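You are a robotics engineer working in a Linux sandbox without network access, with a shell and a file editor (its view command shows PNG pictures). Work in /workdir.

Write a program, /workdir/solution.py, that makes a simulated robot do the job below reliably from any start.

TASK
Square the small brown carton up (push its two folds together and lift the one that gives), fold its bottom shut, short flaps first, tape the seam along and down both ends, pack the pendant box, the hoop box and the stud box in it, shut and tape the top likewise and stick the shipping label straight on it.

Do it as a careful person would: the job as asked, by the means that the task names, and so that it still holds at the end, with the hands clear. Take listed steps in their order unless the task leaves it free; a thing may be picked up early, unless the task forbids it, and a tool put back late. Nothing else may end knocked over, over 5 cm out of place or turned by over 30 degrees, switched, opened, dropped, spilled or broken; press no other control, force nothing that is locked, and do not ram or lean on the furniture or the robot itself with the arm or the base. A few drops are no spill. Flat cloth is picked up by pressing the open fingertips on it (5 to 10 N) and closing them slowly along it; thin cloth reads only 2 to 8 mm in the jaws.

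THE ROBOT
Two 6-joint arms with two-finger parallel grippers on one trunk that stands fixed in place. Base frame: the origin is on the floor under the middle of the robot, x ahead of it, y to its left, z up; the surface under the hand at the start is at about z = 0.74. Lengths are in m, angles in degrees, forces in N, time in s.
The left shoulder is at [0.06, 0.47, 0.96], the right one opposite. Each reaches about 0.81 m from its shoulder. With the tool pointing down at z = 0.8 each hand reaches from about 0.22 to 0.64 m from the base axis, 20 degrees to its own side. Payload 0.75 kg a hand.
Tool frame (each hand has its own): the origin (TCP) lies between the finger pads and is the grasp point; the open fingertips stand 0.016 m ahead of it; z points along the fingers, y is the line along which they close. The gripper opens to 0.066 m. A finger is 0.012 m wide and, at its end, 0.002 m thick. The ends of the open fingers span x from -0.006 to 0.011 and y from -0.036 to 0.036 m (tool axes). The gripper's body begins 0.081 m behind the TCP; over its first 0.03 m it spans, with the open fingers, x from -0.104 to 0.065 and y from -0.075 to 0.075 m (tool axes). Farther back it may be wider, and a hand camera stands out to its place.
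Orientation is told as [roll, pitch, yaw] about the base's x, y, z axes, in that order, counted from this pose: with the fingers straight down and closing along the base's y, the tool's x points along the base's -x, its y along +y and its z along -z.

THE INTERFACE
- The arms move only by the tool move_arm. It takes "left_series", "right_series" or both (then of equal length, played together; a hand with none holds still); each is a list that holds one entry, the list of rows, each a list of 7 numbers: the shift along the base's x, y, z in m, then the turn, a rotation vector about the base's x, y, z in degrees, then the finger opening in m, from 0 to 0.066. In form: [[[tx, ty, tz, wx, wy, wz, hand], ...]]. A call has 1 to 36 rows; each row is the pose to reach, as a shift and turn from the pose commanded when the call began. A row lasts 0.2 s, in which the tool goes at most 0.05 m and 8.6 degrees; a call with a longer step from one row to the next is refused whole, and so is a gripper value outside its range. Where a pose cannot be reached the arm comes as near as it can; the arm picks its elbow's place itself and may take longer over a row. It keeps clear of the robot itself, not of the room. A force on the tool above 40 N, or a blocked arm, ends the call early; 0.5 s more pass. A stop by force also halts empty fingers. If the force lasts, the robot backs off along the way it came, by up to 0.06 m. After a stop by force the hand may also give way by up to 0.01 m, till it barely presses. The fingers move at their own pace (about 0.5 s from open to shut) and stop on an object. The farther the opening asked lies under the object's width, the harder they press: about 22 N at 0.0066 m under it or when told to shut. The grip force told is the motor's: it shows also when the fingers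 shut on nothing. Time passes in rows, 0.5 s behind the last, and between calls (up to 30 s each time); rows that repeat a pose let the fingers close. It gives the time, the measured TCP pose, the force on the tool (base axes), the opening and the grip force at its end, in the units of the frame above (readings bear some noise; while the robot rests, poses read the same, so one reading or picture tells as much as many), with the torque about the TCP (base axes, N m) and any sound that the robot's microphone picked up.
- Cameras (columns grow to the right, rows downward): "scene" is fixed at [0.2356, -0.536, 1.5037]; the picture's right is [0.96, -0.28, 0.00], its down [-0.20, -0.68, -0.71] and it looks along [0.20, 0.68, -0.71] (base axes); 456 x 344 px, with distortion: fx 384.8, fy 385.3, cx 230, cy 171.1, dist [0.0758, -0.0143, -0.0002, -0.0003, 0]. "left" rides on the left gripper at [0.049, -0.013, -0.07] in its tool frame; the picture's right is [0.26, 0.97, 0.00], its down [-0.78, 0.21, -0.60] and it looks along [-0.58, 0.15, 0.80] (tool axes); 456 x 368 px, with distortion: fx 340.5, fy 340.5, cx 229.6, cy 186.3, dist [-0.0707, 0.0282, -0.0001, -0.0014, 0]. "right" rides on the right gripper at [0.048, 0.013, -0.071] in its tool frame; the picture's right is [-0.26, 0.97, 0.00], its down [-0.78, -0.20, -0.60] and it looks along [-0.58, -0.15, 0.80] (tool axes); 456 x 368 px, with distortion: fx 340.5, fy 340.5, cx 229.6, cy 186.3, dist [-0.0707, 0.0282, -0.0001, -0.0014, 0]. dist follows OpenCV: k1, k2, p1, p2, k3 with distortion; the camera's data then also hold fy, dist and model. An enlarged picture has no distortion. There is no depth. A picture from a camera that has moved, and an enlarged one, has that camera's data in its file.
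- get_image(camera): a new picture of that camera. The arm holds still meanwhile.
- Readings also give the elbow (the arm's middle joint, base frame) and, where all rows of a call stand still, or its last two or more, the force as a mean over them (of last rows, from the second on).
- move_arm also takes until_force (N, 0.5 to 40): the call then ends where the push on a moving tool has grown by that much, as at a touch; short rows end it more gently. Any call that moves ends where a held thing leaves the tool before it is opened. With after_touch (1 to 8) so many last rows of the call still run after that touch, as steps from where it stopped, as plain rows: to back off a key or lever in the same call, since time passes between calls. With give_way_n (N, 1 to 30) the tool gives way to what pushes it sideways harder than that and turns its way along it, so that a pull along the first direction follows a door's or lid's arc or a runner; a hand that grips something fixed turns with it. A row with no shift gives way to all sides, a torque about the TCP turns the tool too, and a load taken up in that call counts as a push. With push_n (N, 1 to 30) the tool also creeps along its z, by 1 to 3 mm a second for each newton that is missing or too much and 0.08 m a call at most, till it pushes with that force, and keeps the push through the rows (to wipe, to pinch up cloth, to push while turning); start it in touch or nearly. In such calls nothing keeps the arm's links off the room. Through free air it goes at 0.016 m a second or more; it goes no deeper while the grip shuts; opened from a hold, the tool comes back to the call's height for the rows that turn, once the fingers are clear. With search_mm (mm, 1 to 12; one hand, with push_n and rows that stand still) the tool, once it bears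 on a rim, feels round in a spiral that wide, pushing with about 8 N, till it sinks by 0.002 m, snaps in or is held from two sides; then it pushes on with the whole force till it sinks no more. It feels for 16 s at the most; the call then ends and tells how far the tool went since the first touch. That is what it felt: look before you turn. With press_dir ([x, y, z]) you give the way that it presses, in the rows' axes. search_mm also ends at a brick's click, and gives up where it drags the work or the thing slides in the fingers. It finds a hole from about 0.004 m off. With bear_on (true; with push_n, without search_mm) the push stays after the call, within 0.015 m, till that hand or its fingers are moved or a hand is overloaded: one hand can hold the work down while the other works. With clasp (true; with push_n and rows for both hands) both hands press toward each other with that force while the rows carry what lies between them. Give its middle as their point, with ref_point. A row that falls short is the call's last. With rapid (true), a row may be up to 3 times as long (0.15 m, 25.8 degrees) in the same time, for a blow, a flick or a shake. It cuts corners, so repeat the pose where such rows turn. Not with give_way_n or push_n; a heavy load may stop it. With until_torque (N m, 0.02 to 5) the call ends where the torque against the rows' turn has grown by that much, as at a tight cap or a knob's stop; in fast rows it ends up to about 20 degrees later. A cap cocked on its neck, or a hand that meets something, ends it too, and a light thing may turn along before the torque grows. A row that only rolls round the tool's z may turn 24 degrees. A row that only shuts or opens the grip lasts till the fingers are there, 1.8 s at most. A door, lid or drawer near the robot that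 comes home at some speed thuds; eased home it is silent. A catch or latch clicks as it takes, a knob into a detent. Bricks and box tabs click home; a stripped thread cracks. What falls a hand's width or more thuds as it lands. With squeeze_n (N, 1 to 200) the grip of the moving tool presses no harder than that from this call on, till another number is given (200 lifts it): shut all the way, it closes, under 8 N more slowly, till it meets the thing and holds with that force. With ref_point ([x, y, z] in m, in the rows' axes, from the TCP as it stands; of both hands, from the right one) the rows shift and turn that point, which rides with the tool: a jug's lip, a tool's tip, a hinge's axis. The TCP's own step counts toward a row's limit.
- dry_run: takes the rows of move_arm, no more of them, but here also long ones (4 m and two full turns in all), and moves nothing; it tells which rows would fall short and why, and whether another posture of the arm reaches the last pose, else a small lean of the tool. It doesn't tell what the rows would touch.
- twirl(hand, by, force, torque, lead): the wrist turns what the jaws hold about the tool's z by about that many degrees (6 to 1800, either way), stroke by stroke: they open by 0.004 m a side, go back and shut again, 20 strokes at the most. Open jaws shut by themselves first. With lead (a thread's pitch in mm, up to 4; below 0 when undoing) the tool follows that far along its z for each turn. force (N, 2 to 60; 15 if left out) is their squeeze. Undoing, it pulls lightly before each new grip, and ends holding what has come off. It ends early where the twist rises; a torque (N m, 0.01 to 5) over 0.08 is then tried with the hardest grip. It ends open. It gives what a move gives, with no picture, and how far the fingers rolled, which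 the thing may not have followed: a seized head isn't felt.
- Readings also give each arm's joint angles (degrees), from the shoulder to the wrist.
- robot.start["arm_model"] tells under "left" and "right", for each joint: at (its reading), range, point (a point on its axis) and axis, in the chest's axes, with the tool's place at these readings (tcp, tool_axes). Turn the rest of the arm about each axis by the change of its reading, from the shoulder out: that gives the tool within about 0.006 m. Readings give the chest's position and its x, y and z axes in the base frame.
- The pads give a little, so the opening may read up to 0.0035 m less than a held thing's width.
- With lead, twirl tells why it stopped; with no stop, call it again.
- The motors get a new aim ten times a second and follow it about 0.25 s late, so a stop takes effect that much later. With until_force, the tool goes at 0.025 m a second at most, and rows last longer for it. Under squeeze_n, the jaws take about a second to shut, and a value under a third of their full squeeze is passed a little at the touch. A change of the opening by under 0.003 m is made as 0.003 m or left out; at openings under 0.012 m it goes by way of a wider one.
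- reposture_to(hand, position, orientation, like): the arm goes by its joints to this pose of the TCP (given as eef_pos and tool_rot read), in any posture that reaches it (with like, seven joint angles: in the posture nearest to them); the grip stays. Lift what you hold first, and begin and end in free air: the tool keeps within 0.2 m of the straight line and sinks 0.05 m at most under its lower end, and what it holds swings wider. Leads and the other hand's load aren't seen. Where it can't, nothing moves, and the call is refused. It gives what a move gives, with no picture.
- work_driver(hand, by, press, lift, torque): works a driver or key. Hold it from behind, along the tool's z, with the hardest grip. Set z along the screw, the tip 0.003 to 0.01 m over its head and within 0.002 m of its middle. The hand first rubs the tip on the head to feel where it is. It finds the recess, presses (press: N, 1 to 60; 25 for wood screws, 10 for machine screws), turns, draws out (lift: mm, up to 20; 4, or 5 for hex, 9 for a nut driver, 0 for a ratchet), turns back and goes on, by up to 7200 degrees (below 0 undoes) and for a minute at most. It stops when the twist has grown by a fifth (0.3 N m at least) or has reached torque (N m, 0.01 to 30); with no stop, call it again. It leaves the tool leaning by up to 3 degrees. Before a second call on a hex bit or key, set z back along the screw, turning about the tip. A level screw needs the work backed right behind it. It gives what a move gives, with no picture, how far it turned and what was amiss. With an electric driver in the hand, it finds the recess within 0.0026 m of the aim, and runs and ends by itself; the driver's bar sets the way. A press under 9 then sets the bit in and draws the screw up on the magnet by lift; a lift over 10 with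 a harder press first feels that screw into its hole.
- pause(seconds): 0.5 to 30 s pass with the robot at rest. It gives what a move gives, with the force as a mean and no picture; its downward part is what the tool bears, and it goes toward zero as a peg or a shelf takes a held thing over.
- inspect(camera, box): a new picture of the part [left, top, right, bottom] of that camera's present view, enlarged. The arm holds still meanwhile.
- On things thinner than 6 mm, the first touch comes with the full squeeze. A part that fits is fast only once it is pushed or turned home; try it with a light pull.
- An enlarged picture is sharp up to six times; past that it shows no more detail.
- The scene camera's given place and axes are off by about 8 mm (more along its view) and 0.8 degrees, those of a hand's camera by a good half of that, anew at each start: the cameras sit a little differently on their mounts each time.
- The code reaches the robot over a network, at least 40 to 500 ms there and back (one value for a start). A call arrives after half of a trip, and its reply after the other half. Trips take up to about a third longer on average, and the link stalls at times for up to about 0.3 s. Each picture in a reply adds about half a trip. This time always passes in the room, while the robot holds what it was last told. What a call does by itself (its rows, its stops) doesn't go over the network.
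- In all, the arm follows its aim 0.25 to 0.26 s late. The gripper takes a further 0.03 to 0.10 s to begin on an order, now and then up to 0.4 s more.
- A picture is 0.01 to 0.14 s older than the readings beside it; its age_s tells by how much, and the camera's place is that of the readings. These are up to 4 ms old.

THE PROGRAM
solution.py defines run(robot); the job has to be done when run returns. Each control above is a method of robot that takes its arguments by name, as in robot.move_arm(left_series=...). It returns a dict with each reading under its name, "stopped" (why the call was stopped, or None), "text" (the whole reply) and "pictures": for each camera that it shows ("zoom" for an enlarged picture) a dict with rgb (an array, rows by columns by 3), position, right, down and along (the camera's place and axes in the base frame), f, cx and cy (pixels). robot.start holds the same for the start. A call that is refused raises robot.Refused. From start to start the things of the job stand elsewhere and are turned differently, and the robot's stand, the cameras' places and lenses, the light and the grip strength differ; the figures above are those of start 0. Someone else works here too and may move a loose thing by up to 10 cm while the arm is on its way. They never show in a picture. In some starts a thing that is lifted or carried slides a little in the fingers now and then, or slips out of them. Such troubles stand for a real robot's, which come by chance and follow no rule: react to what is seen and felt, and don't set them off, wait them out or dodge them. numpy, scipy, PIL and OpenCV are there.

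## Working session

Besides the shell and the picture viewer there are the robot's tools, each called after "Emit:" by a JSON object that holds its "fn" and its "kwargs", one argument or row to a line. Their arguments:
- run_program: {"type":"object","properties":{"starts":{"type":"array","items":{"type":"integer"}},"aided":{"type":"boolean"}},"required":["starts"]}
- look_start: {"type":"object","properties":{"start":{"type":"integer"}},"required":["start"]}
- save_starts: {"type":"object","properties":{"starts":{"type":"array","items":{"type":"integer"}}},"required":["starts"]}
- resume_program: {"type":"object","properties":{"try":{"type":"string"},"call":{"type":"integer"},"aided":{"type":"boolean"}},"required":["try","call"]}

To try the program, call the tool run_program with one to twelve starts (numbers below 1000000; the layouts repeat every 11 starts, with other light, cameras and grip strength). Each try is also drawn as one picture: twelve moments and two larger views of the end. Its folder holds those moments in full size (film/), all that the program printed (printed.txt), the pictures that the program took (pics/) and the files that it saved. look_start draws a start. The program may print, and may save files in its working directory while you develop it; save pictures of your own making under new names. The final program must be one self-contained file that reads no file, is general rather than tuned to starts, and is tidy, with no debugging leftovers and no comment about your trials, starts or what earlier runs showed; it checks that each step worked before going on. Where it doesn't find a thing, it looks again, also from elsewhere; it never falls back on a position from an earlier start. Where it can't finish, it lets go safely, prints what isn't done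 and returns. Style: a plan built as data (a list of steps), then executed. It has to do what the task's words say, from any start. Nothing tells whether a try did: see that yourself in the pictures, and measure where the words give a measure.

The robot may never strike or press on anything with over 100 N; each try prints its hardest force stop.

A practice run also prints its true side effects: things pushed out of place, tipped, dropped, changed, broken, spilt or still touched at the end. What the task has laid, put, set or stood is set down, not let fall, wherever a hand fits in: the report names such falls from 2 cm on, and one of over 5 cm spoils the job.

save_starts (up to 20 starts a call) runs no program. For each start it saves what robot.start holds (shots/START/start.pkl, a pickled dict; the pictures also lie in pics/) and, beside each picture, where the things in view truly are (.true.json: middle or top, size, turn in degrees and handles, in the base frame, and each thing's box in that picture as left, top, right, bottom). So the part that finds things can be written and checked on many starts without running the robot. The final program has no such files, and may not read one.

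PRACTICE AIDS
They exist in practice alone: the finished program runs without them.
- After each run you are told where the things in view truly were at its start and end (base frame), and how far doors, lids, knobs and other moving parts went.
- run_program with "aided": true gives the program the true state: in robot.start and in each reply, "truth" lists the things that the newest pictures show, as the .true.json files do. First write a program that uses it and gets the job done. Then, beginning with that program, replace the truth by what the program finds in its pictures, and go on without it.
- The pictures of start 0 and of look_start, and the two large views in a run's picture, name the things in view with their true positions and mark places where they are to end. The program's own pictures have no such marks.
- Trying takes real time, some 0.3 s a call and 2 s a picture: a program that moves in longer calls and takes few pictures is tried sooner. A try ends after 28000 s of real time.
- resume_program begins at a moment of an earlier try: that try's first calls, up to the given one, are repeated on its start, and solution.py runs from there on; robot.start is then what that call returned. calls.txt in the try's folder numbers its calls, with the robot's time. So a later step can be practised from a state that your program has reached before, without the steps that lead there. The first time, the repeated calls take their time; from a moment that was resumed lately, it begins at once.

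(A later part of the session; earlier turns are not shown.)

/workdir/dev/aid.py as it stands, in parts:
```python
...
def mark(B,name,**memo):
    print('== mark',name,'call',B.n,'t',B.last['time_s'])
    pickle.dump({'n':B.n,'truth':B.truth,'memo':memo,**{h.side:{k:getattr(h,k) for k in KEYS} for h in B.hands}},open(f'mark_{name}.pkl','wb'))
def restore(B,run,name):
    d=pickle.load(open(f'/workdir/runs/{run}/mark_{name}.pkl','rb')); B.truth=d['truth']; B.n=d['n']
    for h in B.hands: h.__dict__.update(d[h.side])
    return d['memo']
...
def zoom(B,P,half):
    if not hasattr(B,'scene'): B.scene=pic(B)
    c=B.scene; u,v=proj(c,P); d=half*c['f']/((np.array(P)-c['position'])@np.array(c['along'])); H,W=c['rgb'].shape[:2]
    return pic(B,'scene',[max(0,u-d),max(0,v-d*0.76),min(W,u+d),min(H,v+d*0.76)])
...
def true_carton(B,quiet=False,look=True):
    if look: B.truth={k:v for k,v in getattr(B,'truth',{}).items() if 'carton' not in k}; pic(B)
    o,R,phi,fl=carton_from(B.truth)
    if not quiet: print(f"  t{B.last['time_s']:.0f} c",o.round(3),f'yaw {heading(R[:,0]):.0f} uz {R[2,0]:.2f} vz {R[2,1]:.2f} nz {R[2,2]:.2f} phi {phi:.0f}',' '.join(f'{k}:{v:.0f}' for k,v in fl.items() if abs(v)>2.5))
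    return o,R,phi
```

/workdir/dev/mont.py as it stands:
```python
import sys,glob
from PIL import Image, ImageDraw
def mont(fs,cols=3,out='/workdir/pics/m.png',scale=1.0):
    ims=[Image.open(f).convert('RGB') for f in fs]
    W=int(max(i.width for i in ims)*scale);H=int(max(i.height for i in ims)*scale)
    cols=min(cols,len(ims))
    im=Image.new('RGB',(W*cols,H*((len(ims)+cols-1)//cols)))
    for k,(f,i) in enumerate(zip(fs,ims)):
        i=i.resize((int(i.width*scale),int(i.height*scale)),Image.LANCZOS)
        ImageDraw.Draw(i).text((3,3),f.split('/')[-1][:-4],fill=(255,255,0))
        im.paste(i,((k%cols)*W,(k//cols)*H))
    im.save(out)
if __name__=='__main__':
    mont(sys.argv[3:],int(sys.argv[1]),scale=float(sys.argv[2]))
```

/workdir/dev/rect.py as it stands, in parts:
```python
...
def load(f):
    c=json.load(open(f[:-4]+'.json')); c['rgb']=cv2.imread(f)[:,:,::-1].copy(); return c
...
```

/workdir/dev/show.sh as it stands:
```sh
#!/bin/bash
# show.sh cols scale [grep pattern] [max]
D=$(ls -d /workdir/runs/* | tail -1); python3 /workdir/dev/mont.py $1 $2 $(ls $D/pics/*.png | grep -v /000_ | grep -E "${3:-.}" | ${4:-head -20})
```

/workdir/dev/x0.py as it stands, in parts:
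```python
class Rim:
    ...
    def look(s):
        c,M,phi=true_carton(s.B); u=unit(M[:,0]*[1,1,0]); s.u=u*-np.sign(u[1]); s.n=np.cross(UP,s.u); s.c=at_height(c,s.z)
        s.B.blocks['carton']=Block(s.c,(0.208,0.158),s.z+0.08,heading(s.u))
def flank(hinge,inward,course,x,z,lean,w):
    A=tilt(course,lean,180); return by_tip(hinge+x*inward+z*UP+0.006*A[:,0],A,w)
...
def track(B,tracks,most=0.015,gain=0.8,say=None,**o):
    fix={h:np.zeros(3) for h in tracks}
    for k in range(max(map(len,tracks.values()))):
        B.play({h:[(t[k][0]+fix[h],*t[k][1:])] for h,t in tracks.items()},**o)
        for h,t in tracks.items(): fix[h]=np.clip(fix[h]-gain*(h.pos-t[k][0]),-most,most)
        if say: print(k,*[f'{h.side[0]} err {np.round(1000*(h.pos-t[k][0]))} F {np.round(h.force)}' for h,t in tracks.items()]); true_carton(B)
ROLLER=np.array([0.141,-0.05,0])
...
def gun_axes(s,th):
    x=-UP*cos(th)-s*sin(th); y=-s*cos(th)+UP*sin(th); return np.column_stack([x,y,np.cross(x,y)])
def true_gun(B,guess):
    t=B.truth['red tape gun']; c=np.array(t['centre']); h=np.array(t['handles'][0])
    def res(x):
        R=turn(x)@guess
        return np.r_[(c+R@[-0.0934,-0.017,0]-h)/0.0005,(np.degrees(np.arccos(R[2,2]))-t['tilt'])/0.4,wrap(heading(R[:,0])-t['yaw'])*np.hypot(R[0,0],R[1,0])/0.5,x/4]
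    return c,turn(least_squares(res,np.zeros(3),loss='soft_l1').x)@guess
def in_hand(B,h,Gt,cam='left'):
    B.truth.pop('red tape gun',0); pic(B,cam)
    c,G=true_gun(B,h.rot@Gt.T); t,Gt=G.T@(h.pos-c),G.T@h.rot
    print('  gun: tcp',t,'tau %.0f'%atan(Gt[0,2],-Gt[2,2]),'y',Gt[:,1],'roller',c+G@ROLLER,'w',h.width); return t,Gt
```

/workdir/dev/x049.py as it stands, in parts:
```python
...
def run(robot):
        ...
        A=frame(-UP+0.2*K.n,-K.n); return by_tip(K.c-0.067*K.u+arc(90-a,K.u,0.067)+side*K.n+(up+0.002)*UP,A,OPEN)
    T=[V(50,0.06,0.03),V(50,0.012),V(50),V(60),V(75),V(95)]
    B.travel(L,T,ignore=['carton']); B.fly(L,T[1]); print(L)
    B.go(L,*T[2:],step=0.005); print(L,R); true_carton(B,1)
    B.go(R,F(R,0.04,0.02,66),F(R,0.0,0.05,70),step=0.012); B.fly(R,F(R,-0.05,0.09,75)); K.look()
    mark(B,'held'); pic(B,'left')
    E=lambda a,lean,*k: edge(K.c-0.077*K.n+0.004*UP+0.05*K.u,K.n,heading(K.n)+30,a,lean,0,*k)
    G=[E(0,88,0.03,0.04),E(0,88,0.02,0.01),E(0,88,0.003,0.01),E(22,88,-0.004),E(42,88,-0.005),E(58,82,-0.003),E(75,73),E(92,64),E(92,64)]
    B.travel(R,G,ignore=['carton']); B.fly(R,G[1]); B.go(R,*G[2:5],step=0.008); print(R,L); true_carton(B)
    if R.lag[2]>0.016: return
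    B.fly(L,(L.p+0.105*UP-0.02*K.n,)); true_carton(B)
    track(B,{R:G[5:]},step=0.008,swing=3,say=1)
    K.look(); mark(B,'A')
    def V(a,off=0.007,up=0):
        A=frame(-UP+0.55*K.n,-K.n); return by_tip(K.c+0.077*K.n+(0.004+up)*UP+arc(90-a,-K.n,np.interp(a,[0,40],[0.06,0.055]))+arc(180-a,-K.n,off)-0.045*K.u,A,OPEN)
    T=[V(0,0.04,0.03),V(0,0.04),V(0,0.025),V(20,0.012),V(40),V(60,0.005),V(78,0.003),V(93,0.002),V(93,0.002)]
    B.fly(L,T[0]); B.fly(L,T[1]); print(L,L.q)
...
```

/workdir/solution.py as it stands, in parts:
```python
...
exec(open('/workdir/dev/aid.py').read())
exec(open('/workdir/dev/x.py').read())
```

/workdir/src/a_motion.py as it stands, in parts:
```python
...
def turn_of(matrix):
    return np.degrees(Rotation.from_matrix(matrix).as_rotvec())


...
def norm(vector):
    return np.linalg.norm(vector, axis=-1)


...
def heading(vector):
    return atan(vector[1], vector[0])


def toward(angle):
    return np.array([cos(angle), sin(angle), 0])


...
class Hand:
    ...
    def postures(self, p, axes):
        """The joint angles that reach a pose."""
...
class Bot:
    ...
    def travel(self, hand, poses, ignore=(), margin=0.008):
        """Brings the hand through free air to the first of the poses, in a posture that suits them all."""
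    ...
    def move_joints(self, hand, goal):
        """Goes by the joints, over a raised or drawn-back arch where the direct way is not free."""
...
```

Emit:
{"fn": "resume_program", "kwargs": {
  "try": "049_start7",
  "call": 188,
  "aided": true
}}

```text
start 7: the program ran to its end; ended at 258 s after 20 calls; force stops 0; side effects: tape gun is still touched; picture: runs/050_start7/film.png
truly, at the start (base frame, m): pendant box middle [0.26, -0.044, 0.757], turned 0.0 degrees; small brown carton inside top [0.33, 0.275, 0.818], turned -90.0 degrees; hoop box middle [0.549, 0.082, 0.757], turned -180.0 degrees; stud box middle [0.413, -0.146, 0.757], turned 34.0 degrees; shipping label middle [0.563, -0.05, 0.815], turned -90.0 degrees; small brown carton right wall middle [0.37, 0.1, 0.744], turned to 2.0 degrees (shut 90.0, open 0.0); small brown carton left wall middle [0.37, 0.3, 0.748], turned to 2.0 degrees (shut 90.0, open 0.0); small brown carton back wall middle [0.37, 0.125, 0.751], turned to 178.0 degrees (shut 90.0, open 0.0); small brown carton right bottom flap middle [0.29, 0.1, 0.744], turned to -0.0 degrees (shut 90.0, open 0.0); small brown carton left top flap middle [0.45, 0.3, 0.748], turned to 0.0 degrees (shut 90.0, open 0.0); small brown carton front top flap middle [0.454, 0.275, 0.742], turned to 0.0 degrees (shut 90.0, open 0.0); small brown carton back bottom flap middle [0.286, 0.125, 0.751], turned to 0.0 degrees (shut 90.0, open 0.0); small brown carton right top flap middle [0.45, 0.1, 0.744], turned to -0.0 degrees (shut 90.0, open 0.0); small brown carton left bottom flap middle [0.29, 0.3, 0.748], turned to 0.0 degrees (shut 90.0, open 0.0); small brown carton back top flap middle [0.454, 0.125, 0.751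], turned to 0.0 degrees (shut 90.0, open 0.0); small brown carton front bottom flap middle [0.286, 0.275, 0.742], turned to 0.0 degrees (shut 90.0, open 0.0)
truly, at the end (base frame, m): small brown carton middle [0.284, 0.137, 0.861], turned -103.0 degrees; small brown carton inside top [0.359, 0.121, 0.901], turned -103.0 degrees; hoop box middle [0.549, 0.082, 0.757], turned -180.0 degrees; shipping label middle [0.563, -0.05, 0.815], turned -90.0 degrees; red tape gun middle [0.402, 0.501, 0.9], turned 10.0 degrees; small brown carton right wall middle [0.336, 0.018, 0.861], turned to 87.7 degrees (shut 90.0, open 0.0); small brown carton right top flap middle [0.336, 0.018, 0.782], turned to -0.0 degrees (shut 90.0, open 0.0); small brown carton right bottom flap middle [0.345, 0.055, 0.904], turned to 88.3 degrees (shut 90.0, open 0.0); small brown carton back wall middle [0.432, 0.098, 0.861], turned to 92.3 degrees (shut 90.0, open 0.0); small brown carton front top flap middle [0.284, 0.137, 0.778], turned to 1.0 degrees (shut 90.0, open 0.0); small brown carton back top flap middle [0.432, 0.098, 0.778], turned to 0.3 degrees (shut 90.0, open 0.0); small brown carton front bottom flap middle [0.313, 0.131, 0.93], turned to 52.6 degrees (shut 90.0, open 0.0); small brown carton back bottom flap middle [0.409, 0.103, 0.937], turned to 38.1 degrees (shut 90.0, open 0.0); small brown carton left bottom flap middle [0.371, 0.18, 0.904], turned to 88.7 degrees (shut 90.0, open 0.0); small brown carton left top flap middle [0.38, 0.217, 0.782], turned to 0.0 degrees (shut 90.0, open 0.0); label feeder middle [0.601, -0.05, 0.777], turned -90.0 degrees
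truly, parts that move: small brown carton right wall turns from 90 (shut) to 0 (open) degrees: 2 at the start, 2 to 87.7 on the way, 87.7 at the end; small brown carton left wall turns from 90 (shut) to 0 (open) degrees: 2 at the start, 2 to 87.7 on the way, 87.7 at the end; small brown carton back wall turns from 90 (shut) to 0 (open) degrees: 178 at the start, 92.3 to 178 on the way, 92.3 at the end; small brown carton right bottom flap turns from 90 (shut) to 0 (open) degrees: -0 at the start, -0 to 93.3 on the way, 88.3 at the end; small brown carton left top flap turns from 90 (shut) to 0 (open) degrees: 0 at the start, 0 to 0 on the way, 0 at the end; small brown carton front top flap turns from 90 (shut) to 0 (open) degrees: 0 at the start, -1.9 to 4.7 on the way, 1 at the end; small brown carton back bottom flap turns from 90 (shut) to 0 (open) degrees: 0 at the start, -0.5 to 71 on the way, 38.1 at the end; small brown carton right top flap turns from 90 (shut) to 0 (open) degrees: -0 at the start, -0 to -0 on the way, -0 at the end
  t229 c [0.344 0.014 0.861] yaw -106 uz -0.00 vz -1.00 nz -0.00 phi 88 bB:38 fB:53 lB:89 rB:88
  t242 c [0.369 0.108 0.861] yaw -104 uz -0.00 vz -1.00 nz -0.00 phi 88 bB:38 fB:53 lB:89 rB:88
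[   6.441  -16.541  151.276  112.873  -10.82  -101.997]
l [0.379 0.468 0.766] lag [ 3 -1  1] F [-5  0  8] w 0.0500
  gun: tcp [-0.048 -0.014 -0.001] tau 39 y [ 0.01   0.999 -0.038] roller [0.567 0.465 0.831] w 0.022
  gun: tcp [-0.049 -0.015 -0.001] tau 39 y [ 0.003  0.999 -0.044] roller [0.569 0.461 0.907] w 0.0217
l [0.376 0.468 0.897] lag [ 1 -1  2] F [ 1  2 -2] w 0.0217 [  6.441 -14.416 152.143  97.113 -10.038 -85.975]
[  75.475   26.532   67.576  -48.939   65.676 -101.599] [  33.06   -19.841  123.875   14.879   17.779 -151.62 ]
[ 75.475  26.532  67.576 131.061 -65.676  78.401] [ 40.14  -17.629 120.586 171.019 -19.691  52.362]
== mark gun call 208 t 257.2
```

```bash
cd /workdir; dev/show.sh 3 1.0 'left'
```

```text
(no output)
```

View /workdir/pics/m.png

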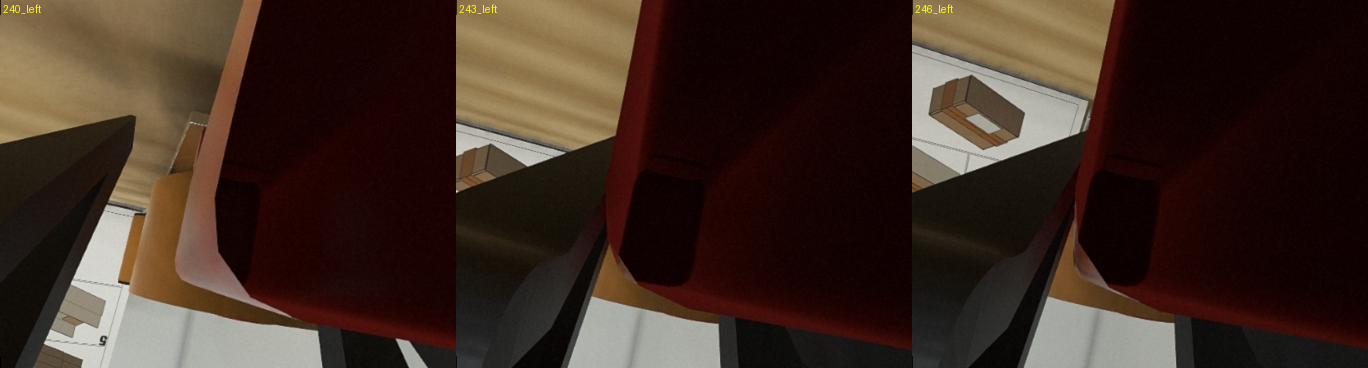

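```bash
cd /workdir
cat > dev/x.py <<'EOF'
exec(open('/workdir/dev/x0.py').read())
def run(robot):
    B=Bot(robot); L,R=B.hands; m=restore(B,'050_start7','gun'); t,Gt=m['t'],m['Gt']
    K=Rim(B,0.9035)
    def H(n,z,lean): return flank(K.c+0.004*UP+0.01*K.u,K.n,heading(K.n)+15,n,z,lean,0)
    T=[H(0.02,0.11,80),H(0.045,0.065,80),H(0.035,0.035,75),H(0.022,0.012,68),H(0.018,0.001,66),H(0.018,0.0,66)]
    B.go(R,(R.p+0.07*K.u+0.05*UP,)); B.travel(R,T,ignore=['carton']); B.fly(R,T[1]); track(B,{R:T[2:]},step=0.008,say=1); K.look()
    def at(u,z,th): G=gun_axes(-K.u,th); return K.c+u*K.u+(0.006+z)*UP+G@(t-ROLLER),G@Gt
    L.load=np.array([Gt.T@(np.array(p)-t) for p in ([.1535,-.05,-.029],[.1535,-.05,.029],[.03,.064,0],[.03,-.045,0])])
    T=[at(0.15,0.06,15),at(0.14,-0.04,8),at(0.12,0.02,15),at(-0.115,0.02,50),at(-0.12,-0.05,60)]
    B.go(L,(L.p+0.15*UP,)); B.travel(L,T,ignore=['carton']); print(L,L.q); t,Gt=in_hand(B,L,Gt,'scene')
    B.fly(L,at(0.14,-0.04,8)); t,Gt=in_hand(B,L,Gt,'scene'); zoom(B,K.c+0.05*K.u,0.2)
    mark(B,'ready',t=t,Gt=Gt)
    def step(*a,look=0):
        B.go(L,*[at(*k) for k in a],step=0.008,swing=2); pic(B); c,G=true_gun(B,L.rot@Gt.T); r=c+G@ROLLER-K.c
        print(a[-1],'roller u %.4f n %.4f z %.4f'%(r@K.u,r@K.n,r[2]-0.006),'G',turn_of(G@gun_axes(-K.u,a[-1][2]).T).round(),L); true_carton(B,look=False)
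        if look: zoom(B,K.c+a[-1][0]*0.6*K.u,0.13)
    step((0.11,-0.04,8)); step((0.11,-0.005,10),look=1); step((0.107,0.005,12),(0.098,0.008,15),(0.06,0.007,20),look=1)
    mark(B,'ontop',t=t,Gt=Gt)
EOF
```

```text
(no output)
```

Emit:
{"fn": "resume_program", "kwargs": {
  "try": "050_start7",
  "call": 208,
  "aided": true
}}

```text
start 7: the program crashed; ended at 275 s after 17 calls; force stops 0; side effects: order carton back bottom is still touched; order carton front bottom is still touched; tape gun is still touched; picture: runs/051_start7/film.png
truly, at the start (base frame, m): pendant box middle [0.26, -0.044, 0.757], turned 0.0 degrees; small brown carton inside top [0.33, 0.275, 0.818], turned -90.0 degrees; hoop box middle [0.549, 0.082, 0.757], turned -180.0 degrees; stud box middle [0.413, -0.146, 0.757], turned 34.0 degrees; shipping label middle [0.563, -0.05, 0.815], turned -90.0 degrees; small brown carton right wall middle [0.37, 0.1, 0.744], turned to 2.0 degrees (shut 90.0, open 0.0); small brown carton left wall middle [0.37, 0.3, 0.748], turned to 2.0 degrees (shut 90.0, open 0.0); small brown carton back wall middle [0.37, 0.125, 0.751], turned to 178.0 degrees (shut 90.0, open 0.0); small brown carton right bottom flap middle [0.29, 0.1, 0.744], turned to -0.0 degrees (shut 90.0, open 0.0); small brown carton left top flap middle [0.45, 0.3, 0.748], turned to 0.0 degrees (shut 90.0, open 0.0); small brown carton front top flap middle [0.454, 0.275, 0.742], turned to 0.0 degrees (shut 90.0, open 0.0); small brown carton back bottom flap middle [0.286, 0.125, 0.751], turned to 0.0 degrees (shut 90.0, open 0.0); small brown carton right top flap middle [0.45, 0.1, 0.744], turned to -0.0 degrees (shut 90.0, open 0.0); small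 brown carton left bottom flap middle [0.29, 0.3, 0.748], turned to 0.0 degrees (shut 90.0, open 0.0); small brown carton back top flap middle [0.454, 0.125, 0.751], turned to 0.0 degrees (shut 90.0, open 0.0); small brown carton front bottom flap middle [0.286, 0.275, 0.742], turned to 0.0 degrees (shut 90.0, open 0.0)
truly, at the end (base frame, m): small brown carton middle [0.291, 0.136, 0.861], turned -102.0 degrees; small brown carton inside top [0.366, 0.121, 0.901], turned -102.0 degrees; hoop box middle [0.549, 0.082, 0.757], turned -180.0 degrees; shipping label middle [0.563, -0.05, 0.815], turned -90.0 degrees; small brown carton front bottom flap middle [0.328, 0.128, 0.908], turned to 88.9 degrees (shut 90.0, open 0.0); small brown carton back bottom flap middle [0.403, 0.106, 0.907], turned to 90.0 degrees (shut 90.0, open 0.0); small brown carton right bottom flap middle [0.354, 0.055, 0.903], turned to 89.7 degrees (shut 90.0, open 0.0); red tape gun middle [0.4, 0.501, 1.045], turned 10.0 degrees; small brown carton left bottom flap middle [0.377, 0.18, 0.903], turned to 89.7 degrees (shut 90.0, open 0.0); small brown carton back wall middle [0.44, 0.099, 0.861], turned to 92.6 degrees (shut 90.0, open 0.0); small brown carton right wall middle [0.345, 0.018, 0.861], turned to 87.4 degrees (shut 90.0, open 0.0); small brown carton front top flap middle [0.291, 0.136, 0.778], turned to 1.0 degrees (shut 90.0, open 0.0); small brown carton right top flap middle [0.345, 0.018, 0.781], turned to -0.0 degrees (shut 90.0, open 0.0); label feeder middle [0.601, -0.05, 0.777], turned -90.0 degrees; leaflet middle [0.739, 0.28, 0.873], turned -90.0 degrees
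truly, parts that move: small brown carton right wall turns from 90 (shut) to 0 (open) degrees: 2 at the start, 2 to 87.7 on the way, 87.4 at the end; small brown carton left wall turns from 90 (shut) to 0 (open) degrees: 2 at the start, 2 to 87.7 on the way, 87.7 at the end; small brown carton back wall turns from 90 (shut) to 0 (open) degrees: 178 at the start, 92.3 to 178 on the way, 92.6 at the end; small brown carton right bottom flap turns from 90 (shut) to 0 (open) degrees: -0 at the start, -0 to 89.7 on the way, 89.7 at the end; small brown carton left top flap turns from 90 (shut) to 0 (open) degrees: 0 at the start, 0 to 0 on the way, 0 at the end; small brown carton front top flap turns from 90 (shut) to 0 (open) degrees: 0 at the start, 0 to 1 on the way, 1 at the end; small brown carton back bottom flap turns from 90 (shut) to 0 (open) degrees: 0 at the start, 0 to 90 on the way, 90 at the end; small brown carton right top flap turns from 90 (shut) to 0 (open) degrees: -0 at the start, -0 to -0 on the way, -0 at the end
  t257 c [0.369 0.108 0.861] yaw -104 uz -0.00 vz -1.00 nz 0.00 phi 88 bB:38 fB:53 lB:89 rB:88
0 r err [-2.  3.  9.] F [-3. -6.  4.]
  t268 c [0.376 0.108 0.861] yaw -103 uz -0.00 vz -1.00 nz -0.00 phi 88 bB:54 fB:58 lB:89 rB:89
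1 r err [-1.  2.  9.] F [-2. -4.  7.]
  t270 c [0.377 0.108 0.861] yaw -103 uz -0.00 vz -1.00 nz -0.00 phi 88 bB:72 fB:72 lB:89 rB:89
2 r err [-0.  0.  1.] F [1. 5. 8.]
  t272 c [0.376 0.108 0.861] yaw -103 uz -0.00 vz -1.00 nz -0.00 phi 87 bB:88 fB:87 lB:90 rB:90
3 r err [-0.  0. -1.] F [-0.  0.  9.]
  t273 c [0.376 0.108 0.861] yaw -103 uz -0.00 vz -1.00 nz -0.00 phi 87 bB:90 fB:89 lB:90 rB:90
  t273 c [0.376 0.108 0.861] yaw -103 uz -0.00 vz -1.00 nz -0.00 phi 87 bB:90 fB:89 lB:90 rB:90
Traceback (most recent call last):
  File "<string>", line 11, in run
  File "/workdir/src/a_motion.py", line 330, in travel
    raise Failed(f'the {hand.side} hand has no posture for {np.round(poses[0][0], 3)}')
<run_path>.Failed: the left hand has no posture for [ 0.346 -0.024  1.162]
```

```bash
cd /workdir; dev/show.sh 3 1.0 'zoom'
```

```text
Traceback (most recent call last):
  File "/workdir/dev/mont.py", line 14, in <module>
    mont(sys.argv[3:],int(sys.argv[1]),scale=float(sys.argv[2]))
    ~~~~^^^^^^^^^^^^^^^^^^^^^^^^^^^^^^^^^^^^^^^^^^^^^^^^^^^^^^^^
  File "/workdir/dev/mont.py", line 5, in mont
    W=int(max(i.width for i in ims)*scale);H=int(max(i.height for i in ims)*scale)
          ~~~^^^^^^^^^^^^^^^^^^^^^^
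ValueError: max() iterable argument is empty
```

View /workdir/pics/m.png

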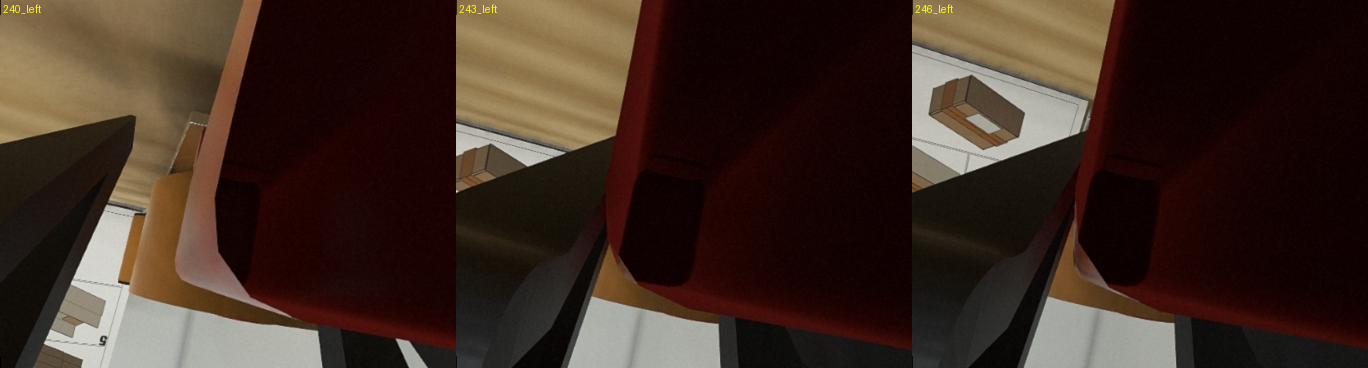

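```bash
cd /workdir; cat > dev/off.py <<'EOF'
exec(open('/workdir/dev/aid.py').read()); exec(open('/workdir/dev/x0.py').read())
class Fake:
    def __init__(s,k): s.start=pickle.load(open(f'/workdir/shots/{k}/start.pkl','rb'))
B=Bot(Fake(7)); L,R=B.hands
EOF
cat > /tmp/o.py <<'EOF'
exec(open('/workdir/dev/off.py').read())
m=restore(B,'050_start7','gun'); t,Gt=m['t'],m['Gt']
c=np.array([0.376,0.108,0.9035]); u=toward(-103)
def at(a,z,th): G=gun_axes(-u,th); return c+a*u+(0.006+z)*UP+G@(t-ROLLER),G@Gt
for a in [(0,0.1,70),(0.14,0.06,55),(0.14,0.03,40),(0.14,-0.01,25),(0.14,-0.04,8),(0.117,-0.04,0),(0.117,-0.04,8),(0.117,0,8),(0.117,0,15),(0.1,0.012,20),(0,0.012,35),(-0.1,0.012,50),(-0.117,-0.05,60),(-0.117,-0.05,40)]:
    p,A=at(*a); print(a,norm(p-WRIST*A[:,2]-L.shoulder).round(3),[q.round() for q in L.postures(p,A)])
EOF
python3 /tmp/o.py; tail -3 runs/051_start7/calls.txt
```

```text
(0, 0.1, 70) 0.306 [array([ 13., -20., 130.,  94.,  35., 150.]), array([ 13., -20., 130., -86., -35., -30.])]
(0.14, 0.06, 55) 0.375 [array([ 52.,  -9., 115., -39.,  10., -76.]), array([ 52.,  -9., 115., 141., -10., 104.])]
(0.14, 0.03, 40) 0.424 [array([ 60.,  -2., 102., -42.,  28., -83.]), array([ 60.,  -2., 102., 138., -28.,  97.])]
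(0.14, -0.01, 25) 0.47 [array([ 67.,   9.,  89., -46.,  44., -88.]), array([ 67.,   9.,  89., 134., -44.,  92.])]
(0.14, -0.04, 8) 0.532 [array([ 74.,  25.,  68., -48.,  62., -99.]), array([ 74.,  25.,  68., 132., -62.,  81.])]
(0.117, -0.04, 0) 0.548 [array([  75.,   30.,   62.,  -49.,   70., -106.]), array([ 75.,  30.,  62., 131., -70.,  74.])]
(0.117, -0.04, 8) 0.514 [array([ 72.,  21.,  75., -48.,  60., -98.]), array([ 72.,  21.,  75., 132., -60.,  82.])]
(0.117, 0, 8) 0.533 [array([  72.,   21.,   68.,  -45.,   65., -104.]), array([ 72.,  21.,  68., 135., -65.,  76.])]
(0.117, 0, 15) 0.503 [array([ 70.,  14.,  79., -45.,  56., -98.]), array([ 70.,  14.,  79., 135., -56.,  82.])]
(0.1, 0.012, 20) 0.477 [array([ 66.,   6.,  87., -43.,  50., -97.]), array([ 66.,   6.,  87., 137., -50.,  83.])]
(0, 0.012, 35) 0.365 [array([  43.,  -16.,  117.,  -17.,   22., -118.]), array([ 43., -16., 117., 163., -22.,  62.])]
(-0.1, 0.012, 50) 0.308 [array([  5., -20., 130.,  75.,  35., 147.]), array([   5.,  -20.,  130., -105.,  -35.,  -33.])]
(-0.117, -0.05, 60) 0.267 [array([ -7.,  -5., 139., 100.,  51., 115.]), array([ -7.,  -5., 139., -80., -51., -65.])]
(-0.117, -0.05, 40) 0.289 [array([ 12., -17., 134.,  76.,  24., 139.]), array([  12.,  -17.,  134., -104.,  -24.,  -41.])]
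223 272.9 s get_image
224 273.2 s get_image
225 275.1 s move_arm
```

```bash
cd /workdir
python3 - <<'EOF'
s=open('/workdir/dev/x.py').read()
s=s.replace("say=1); K.look()","); K.look()").replace("step=0.008,)","step=0.008)")
s=s.replace("T=[at(0.15,0.06,15),at(0.14,-0.04,8),at(0.12,0.02,15),at(-0.115,0.02,50),at(-0.12,-0.05,60)]","T=[at(0.15,0.08,38),at(0.15,0.0,22),at(0.14,-0.04,8),at(0.12,0.02,15),at(0,0.02,25)]")
s=s.replace("B.travel(L,T,ignore=['carton']); print(L,L.q)","B.move_joints(L,[q for q in L.postures(*T[0]) if q[4]>0][0]); print(L,L.q)")
s=s.replace("B.fly(L,at(0.14,-0.04,8))","B.fly(L,at(0.15,0,22),at(0.14,-0.04,8))")
open('/workdir/dev/x.py','w').write(s)
EOF
```

```text
(no output)
```

Emit:
{"fn": "resume_program", "kwargs": {
  "try": "050_start7",
  "call": 208,
  "aided": true
}}

```text
start 7: the program ran to its end; ended at 292 s after 31 calls; force stops 0; side effects: order carton back bottom is still touched; order carton front bottom is still touched; tape gun is still touched; picture: runs/052_start7/film.png
truly, at the start (base frame, m): pendant box middle [0.26, -0.044, 0.757], turned 0.0 degrees; small brown carton inside top [0.33, 0.275, 0.818], turned -90.0 degrees; hoop box middle [0.549, 0.082, 0.757], turned -180.0 degrees; stud box middle [0.413, -0.146, 0.757], turned 34.0 degrees; shipping label middle [0.563, -0.05, 0.815], turned -90.0 degrees; small brown carton right wall middle [0.37, 0.1, 0.744], turned to 2.0 degrees (shut 90.0, open 0.0); small brown carton left wall middle [0.37, 0.3, 0.748], turned to 2.0 degrees (shut 90.0, open 0.0); small brown carton back wall middle [0.37, 0.125, 0.751], turned to 178.0 degrees (shut 90.0, open 0.0); small brown carton right bottom flap middle [0.29, 0.1, 0.744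], turned to -0.0 degrees (shut 90.0, open 0.0); small brown carton left top flap middle [0.45, 0.3, 0.748], turned to 0.0 degrees (shut 90.0, open 0.0); small brown carton front top flap middle [0.454, 0.275, 0.742], turned to 0.0 degrees (shut 90.0, open 0.0); small brown carton back bottom flap middle [0.286, 0.125, 0.751], turned to 0.0 degrees (shut 90.0, open 0.0); small brown carton right top flap middle [0.45, 0.1, 0.744], turned to -0.0 degrees (shut 90.0, open 0.0); small brown carton left bottom flap middle [0.29, 0.3, 0.748], turned to 0.0 degrees (shut 90.0, open 0.0); small brown carton back top flap middle [0.454, 0.125, 0.751], turned to 0.0 degrees (shut 90.0, open 0.0); small brown carton front bottom flap middle [0.286, 0.275, 0.742], turned to 0.0 degrees (shut 90.0, open 0.0)
truly, at the end (base frame, m): small brown carton middle [0.291, 0.135, 0.861], turned -102.0 degrees; small brown carton inside top [0.366, 0.119, 0.901], turned -102.0 degrees; hoop box middle [0.549, 0.082, 0.757], turned -180.0 degrees; shipping label middle [0.563, -0.05, 0.815], turned -90.0 degrees; small brown carton front bottom flap middle [0.328, 0.127, 0.908], turned to 88.5 degrees (shut 90.0, open 0.0); small brown carton back bottom flap middle [0.402, 0.104, 0.907], turned to 89.6 degrees (shut 90.0, open 0.0); small brown carton right bottom flap middle [0.353, 0.053, 0.903], turned to 89.7 degrees (shut 90.0, open 0.0); red tape gun middle [0.354, 0.055, 1.084], turned -97.0 degrees; small brown carton left bottom flap middle [0.377, 0.178, 0.903], turned to 89.7 degrees (shut 90.0, open 0.0); small brown carton back wall middle [0.44, 0.097, 0.861], turned to 92.6 degrees (shut 90.0, open 0.0); small brown carton right wall middle [0.344, 0.016, 0.861], turned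 to 87.4 degrees (shut 90.0, open 0.0); small brown carton left wall middle [0.386, 0.215, 0.861], turned to 87.4 degrees (shut 90.0, open 0.0); small brown carton front top flap middle [0.291, 0.135, 0.778], turned to 0.5 degrees (shut 90.0, open 0.0); small brown carton back top flap middle [0.437, 0.097, 0.778], turned to 3.2 degrees (shut 90.0, open 0.0); small brown carton right top flap middle [0.344, 0.016, 0.781], turned to -0.0 degrees (shut 90.0, open 0.0); label feeder middle [0.601, -0.05, 0.777], turned -90.0 degrees
truly, parts that move: small brown carton right wall turns from 90 (shut) to 0 (open) degrees: 2 at the start, 2 to 87.7 on the way, 87.4 at the end; small brown carton left wall turns from 90 (shut) to 0 (open) degrees: 2 at the start, 2 to 87.4 on the way, 87.4 at the end; small brown carton back wall turns from 90 (shut) to 0 (open) degrees: 178 at the start, 92.3 to 178 on the way, 92.6 at the end; small brown carton right bottom flap turns from 90 (shut) to 0 (open) degrees: -0 at the start, -0 to 89.7 on the way, 89.7 at the end; small brown carton left top flap turns from 90 (shut) to 0 (open) degrees: 0 at the start, 0 to 0 on the way, 0 at the end; small brown carton front top flap turns from 90 (shut) to 0 (open) degrees: 0 at the start, 0 to 1 on the way, 0.5 at the end; small brown carton back bottom flap turns from 90 (shut) to 0 (open) degrees: 0 at the start, 0 to 89.6 on the way, 89.6 at the end; small brown carton right top flap turns from 90 (shut) to 0 (open) degrees: -0 at the start, -0 to -0 on the way, -0 at the end
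  t257 c [0.369 0.108 0.861] yaw -104 uz -0.00 vz -1.00 nz 0.00 phi 88 bB:38 fB:53 lB:89 rB:88
  t272 c [0.376 0.107 0.861] yaw -103 uz -0.00 vz -1.00 nz 0.00 phi 87 bB:90 bt:3 fB:88 lB:90 rB:90
l [0.363 0.047 1.151] lag [  0  -1 -10] F [-3  8 -8] w 0.0217 [ 62.171  -0.13   89.388 -33.86   39.249 -93.823]
  gun: tcp [-0.044 -0.014  0.001] tau 39 y [ 0.002  1.    -0.02 ] roller [ 0.341 -0.032  0.981] w 0.0217
   # left hand out of reach, approached as far as the arm can: row 5 (row 5: the arm would meet the other arm; short by 0.012 m and 3.0 degrees)
  gun: tcp [-0.044 -0.014 -0.   ] tau 39 y [ 0.003  1.    -0.025] roller [ 0.339 -0.036  0.888] w 0.0217
== mark ready call 230 t 284.0
   # left hand out of reach, approached as far as the arm can: row 4 (row 4: the arm would meet the other arm; short by 0.006 m and 2.0 degrees)
(0.11, -0.04, 8) roller u 0.1290 n 0.0027 z -0.0197 G [-4. -0. -1.] l [ 0.346 -0.015  1.079] lag [0 0 0] F [-2  7 -5] w 0.0217
  t286 c [0.376 0.107 0.861] yaw -103 uz -0.00 vz -1.00 nz 0.00 phi 87 bB:90 bt:3 fB:88 lB:90 rB:90
(0.11, -0.005, 10) roller u 0.1185 n 0.0086 z 0.0097 G [-1. -2. -2.] l [ 0.351 -0.008  1.108] lag [ 0 -5 14] F [ 0 -2 -8] w 0.0217
  t288 c [0.376 0.106 0.861] yaw -103 uz -0.00 vz -1.00 nz 0.00 phi 87 bB:90 bt:3 fB:88 lB:90 rB:90
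(0.06, 0.007, 20) roller u 0.0665 n 0.0069 z 0.0250 G [-2. -2. -1.] l [0.368 0.075 1.121] lag [-1 -2 18] F [  4 -10  -2] w 0.0217
  t291 c [0.376 0.106 0.861] yaw -103 uz -0.00 vz -1.00 nz 0.00 phi 87 bB:90 bt:3 fB:88 lB:90 rB:90
== mark ontop call 238 t 291.2
```

```bash
cd /workdir; python3 dev/mont.py 3 1.0 $(ls runs/052_start7/pics/*zoom.png) $(ls runs/052_start7/pics/*scene.png | tail -4 | head -1)
```

```text
(no output)
```

View /workdir/pics/m.png

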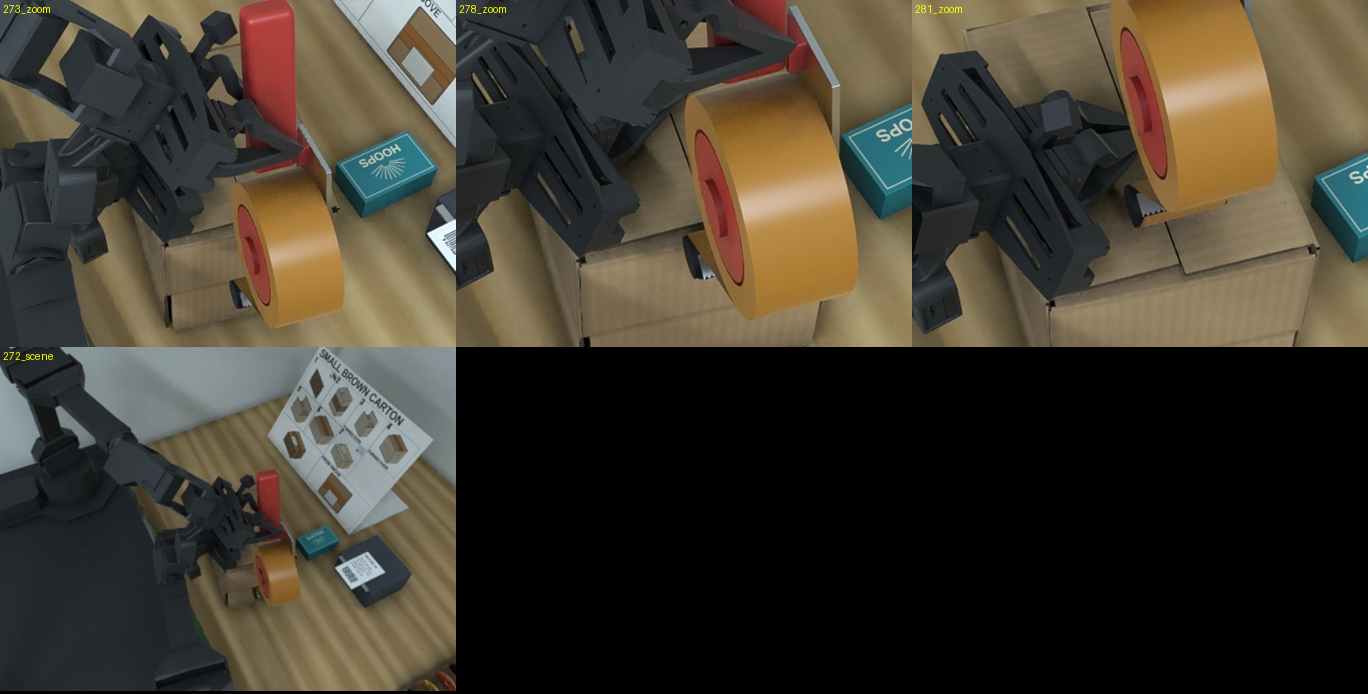

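```bash
cd /workdir
cat > dev/x.py <<'EOF'
exec(open('/workdir/dev/x0.py').read())
def run(robot):
    B=Bot(robot); L,R=B.hands; m=restore(B,'052_start7','ready'); t,Gt=m['t'],m['Gt']
    K=Rim(B,0.9035)
    def at(u,z,th): G=gun_axes(-K.u,th); return K.c+u*K.u+(0.006+z)*UP+G@(t-ROLLER),G@Gt
    B.hop(L,[q for q in L.postures(*at(0.145,0,8)) if q[4]>0][0]); B.fly(L,at(0.135,-0.018,8)); print(L); B.fly(L,at(0.128,-0.018,8))
    def step(*a,look=0):
        B.go(L,*[at(*k) for k in a],step=0.006,swing=2); pic(B); c,G=true_gun(B,L.rot@Gt.T); r=c+G@ROLLER-K.c
        print(a[-1],'roller u %.4f n %.4f z %.4f'%(r@K.u,r@K.n,r[2]-0.006),'G',turn_of(G@gun_axes(-K.u,a[-1][2]).T).round(),L); true_carton(B,look=False)
        if look: zoom(B,K.c+a[-1][0]*0.6*K.u,0.11)
    step((0.104,-0.018,8),look=1); step((0.104,-0.005,10)); step((0.102,0.003,12),(0.095,0.006,15),(0.055,0.005,22),look=1)
    mark(B,'ontop',t=t,Gt=Gt)
    B.go(R,(R.p-0.02*K.n+0.012*UP,),(R.p-0.1*K.n+0.012*UP+0.02*K.u,),step=0.012); B.go(R,(R.p+[0,-0.2,0],))
    step((0.0,0.005,25),look=1)
    pic(B,'right')
    mark(B,'mid',t=t,Gt=Gt)
EOF
```

```text
(no output)
```

Emit:
{"fn": "resume_program", "kwargs": {
  "try": "052_start7",
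  "call": 230,
  "aided": true
}}

```text
start 7: the program ran to its end; ended at 304 s after 19 calls; force stops 0; side effects: tape gun is still touched; picture: runs/053_start7/film.png
truly, at the start (base frame, m): pendant box middle [0.26, -0.044, 0.757], turned 0.0 degrees; small brown carton inside top [0.33, 0.275, 0.818], turned -90.0 degrees; hoop box middle [0.549, 0.082, 0.757], turned -180.0 degrees; stud box middle [0.413, -0.146, 0.757], turned 34.0 degrees; shipping label middle [0.563, -0.05, 0.815], turned -90.0 degrees; small brown carton right wall middle [0.37, 0.1, 0.744], turned to 2.0 degrees (shut 90.0, open 0.0); small brown carton left wall middle [0.37, 0.3, 0.748], turned to 2.0 degrees (shut 90.0, open 0.0); small brown carton back wall middle [0.37, 0.125, 0.751], turned to 178.0 degrees (shut 90.0, open 0.0); small brown carton right bottom flap middle [0.29, 0.1, 0.744], turned to -0.0 degrees (shut 90.0, open 0.0); small brown carton left top flap middle [0.45, 0.3, 0.748], turned to 0.0 degrees (shut 90.0, open 0.0); small brown carton front top flap middle [0.454, 0.275, 0.742], turned to 0.0 degrees (shut 90.0, open 0.0); small brown carton back bottom flap middle [0.286, 0.125, 0.751], turned to 0.0 degrees (shut 90.0, open 0.0); small brown carton right top flap middle [0.45, 0.1, 0.744], turned to -0.0 degrees (shut 90.0, open 0.0); small brown carton left bottom flap middle [0.29, 0.3, 0.748], turned to 0.0 degrees (shut 90.0, open 0.0); small brown carton back top flap middle [0.454, 0.125, 0.751], turned to 0.0 degrees (shut 90.0, open 0.0); small brown carton front bottom flap middle [0.286, 0.275, 0.742], turned to 0.0 degrees (shut 90.0, open 0.0)
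truly, at the end (base frame, m): small brown carton middle [0.286, 0.121, 0.861], turned -98.0 degrees; small brown carton inside top [0.362, 0.111, 0.901], turned -98.0 degrees; hoop box middle [0.549, 0.082, 0.757], turned -180.0 degrees; shipping label middle [0.563, -0.05, 0.815], turned -90.0 degrees; red tape gun middle [0.365, 0.13, 1.074], turned -103.0 degrees; small brown carton right wall middle [0.349, 0.007, 0.861], turned to 87.4 degrees (shut 90.0, open 0.0); small brown carton right bottom flap middle [0.355, 0.045, 0.903], turned to 89.6 degrees (shut 90.0, open 0.0); small brown carton right top flap middle [0.348, 0.007, 0.782], turned to -0.0 degrees (shut 90.0, open 0.0); small brown carton left bottom flap middle [0.369, 0.171, 0.903], turned to 89.6 degrees (shut 90.0, open 0.0); small brown carton back bottom flap middle [0.4, 0.1, 0.91], turned to 86.4 degrees (shut 90.0, open 0.0); small brown carton front bottom flap middle [0.324, 0.116, 0.909], turned to 86.5 degrees (shut 90.0, open 0.0); small brown carton left wall middle [0.376, 0.209, 0.861], turned to 87.4 degrees (shut 90.0, open 0.0); small brown carton back wall middle [0.438, 0.095, 0.861], turned to 92.6 degrees (shut 90.0, open 0.0); small brown carton front top flap middle [0.287, 0.121, 0.778], turned to 0.5 degrees (shut 90.0, open 0.0); black fan pendant middle [0.505, -0.315, 0.77], turned -90.0 degrees; label feeder middle [0.601, -0.05, 0.777], turned -90.0 degrees
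truly, parts that move: small brown carton right wall turns from 90 (shut) to 0 (open) degrees: 2 at the start, 2 to 87.7 on the way, 87.4 at the end; small brown carton left wall turns from 90 (shut) to 0 (open) degrees: 2 at the start, 2 to 87.4 on the way, 87.4 at the end; small brown carton back wall turns from 90 (shut) to 0 (open) degrees: 178 at the start, 92.3 to 178 on the way, 92.6 at the end; small brown carton right bottom flap turns from 90 (shut) to 0 (open) degrees: -0 at the start, -0 to 89.7 on the way, 89.6 at the end; small brown carton left top flap turns from 90 (shut) to 0 (open) degrees: 0 at the start, 0 to 0 on the way, 0 at the end; small brown carton front top flap turns from 90 (shut) to 0 (open) degrees: 0 at the start, 0 to 2.3 on the way, 0.5 at the end; small brown carton back bottom flap turns from 90 (shut) to 0 (open) degrees: 0 at the start, 0 to 90 on the way, 86.4 at the end; small brown carton right top flap turns from 90 (shut) to 0 (open) degrees: -0 at the start, -0 to -0 on the way, -0 at the end
  t284 c [0.376 0.107 0.861] yaw -103 uz -0.00 vz -1.00 nz 0.00 phi 87 bB:90 bt:3 fB:88 lB:90 rB:90
l [ 0.343 -0.035  1.074] lag [ 0 -1 -6] F [  3 -15  -1] w 0.0217
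(0.104, -0.018, 8) roller u 0.1155 n -0.0113 z -0.0168 G [-1.  1. -1.] l [ 0.343 -0.009  1.082] lag [-7 -5  2] F [  2 -15  -3] w 0.0217
  t289 c [0.376 0.106 0.861] yaw -103 uz -0.00 vz -1.00 nz 0.00 phi 87 bB:90 bt:3 fB:88 lB:90 rB:90
(0.104, -0.005, 10) roller u 0.1154 n -0.0160 z -0.0053 G [-0.  2.  0.] l [ 0.343 -0.004  1.094] lag [-9 -7  0] F [  2 -16  -3] w 0.0217
  t291 c [0.376 0.107 0.861] yaw -103 uz -0.00 vz -1.00 nz 0.00 phi 87 bB:90 bt:3 fB:88 lB:90 rB:90
(0.055, 0.005, 22) roller u 0.0586 n -0.0067 z 0.0132 G [-1.  1.  0.] l [0.369 0.089 1.108] lag [-3  1  8] F [ 4 -9 -1] w 0.0217
  t295 c [0.376 0.106 0.861] yaw -103 uz -0.00 vz -1.00 nz 0.00 phi 87 bB:90 bt:3 fB:89 lB:90 rB:90
== mark ontop call 243 t 295.2
   # heard: rip
(0.0, 0.005, 25) roller u 0.0027 n -0.0053 z 0.0158 G [-1.  1.  1.] l [0.385 0.153 1.109] lag [-2  1 11] F [ 4 -7  0] w 0.0217
  t303 c [0.372 0.099 0.861] yaw -99 uz 0.00 vz -1.00 nz -0.00 phi 87 bB:86 fB:86 lB:90 rB:90
== mark mid call 249 t 302.9
```

```bash
cd /workdir; dev/show.sh 3 1.0 'zoom'
```

```text
(no output)
```

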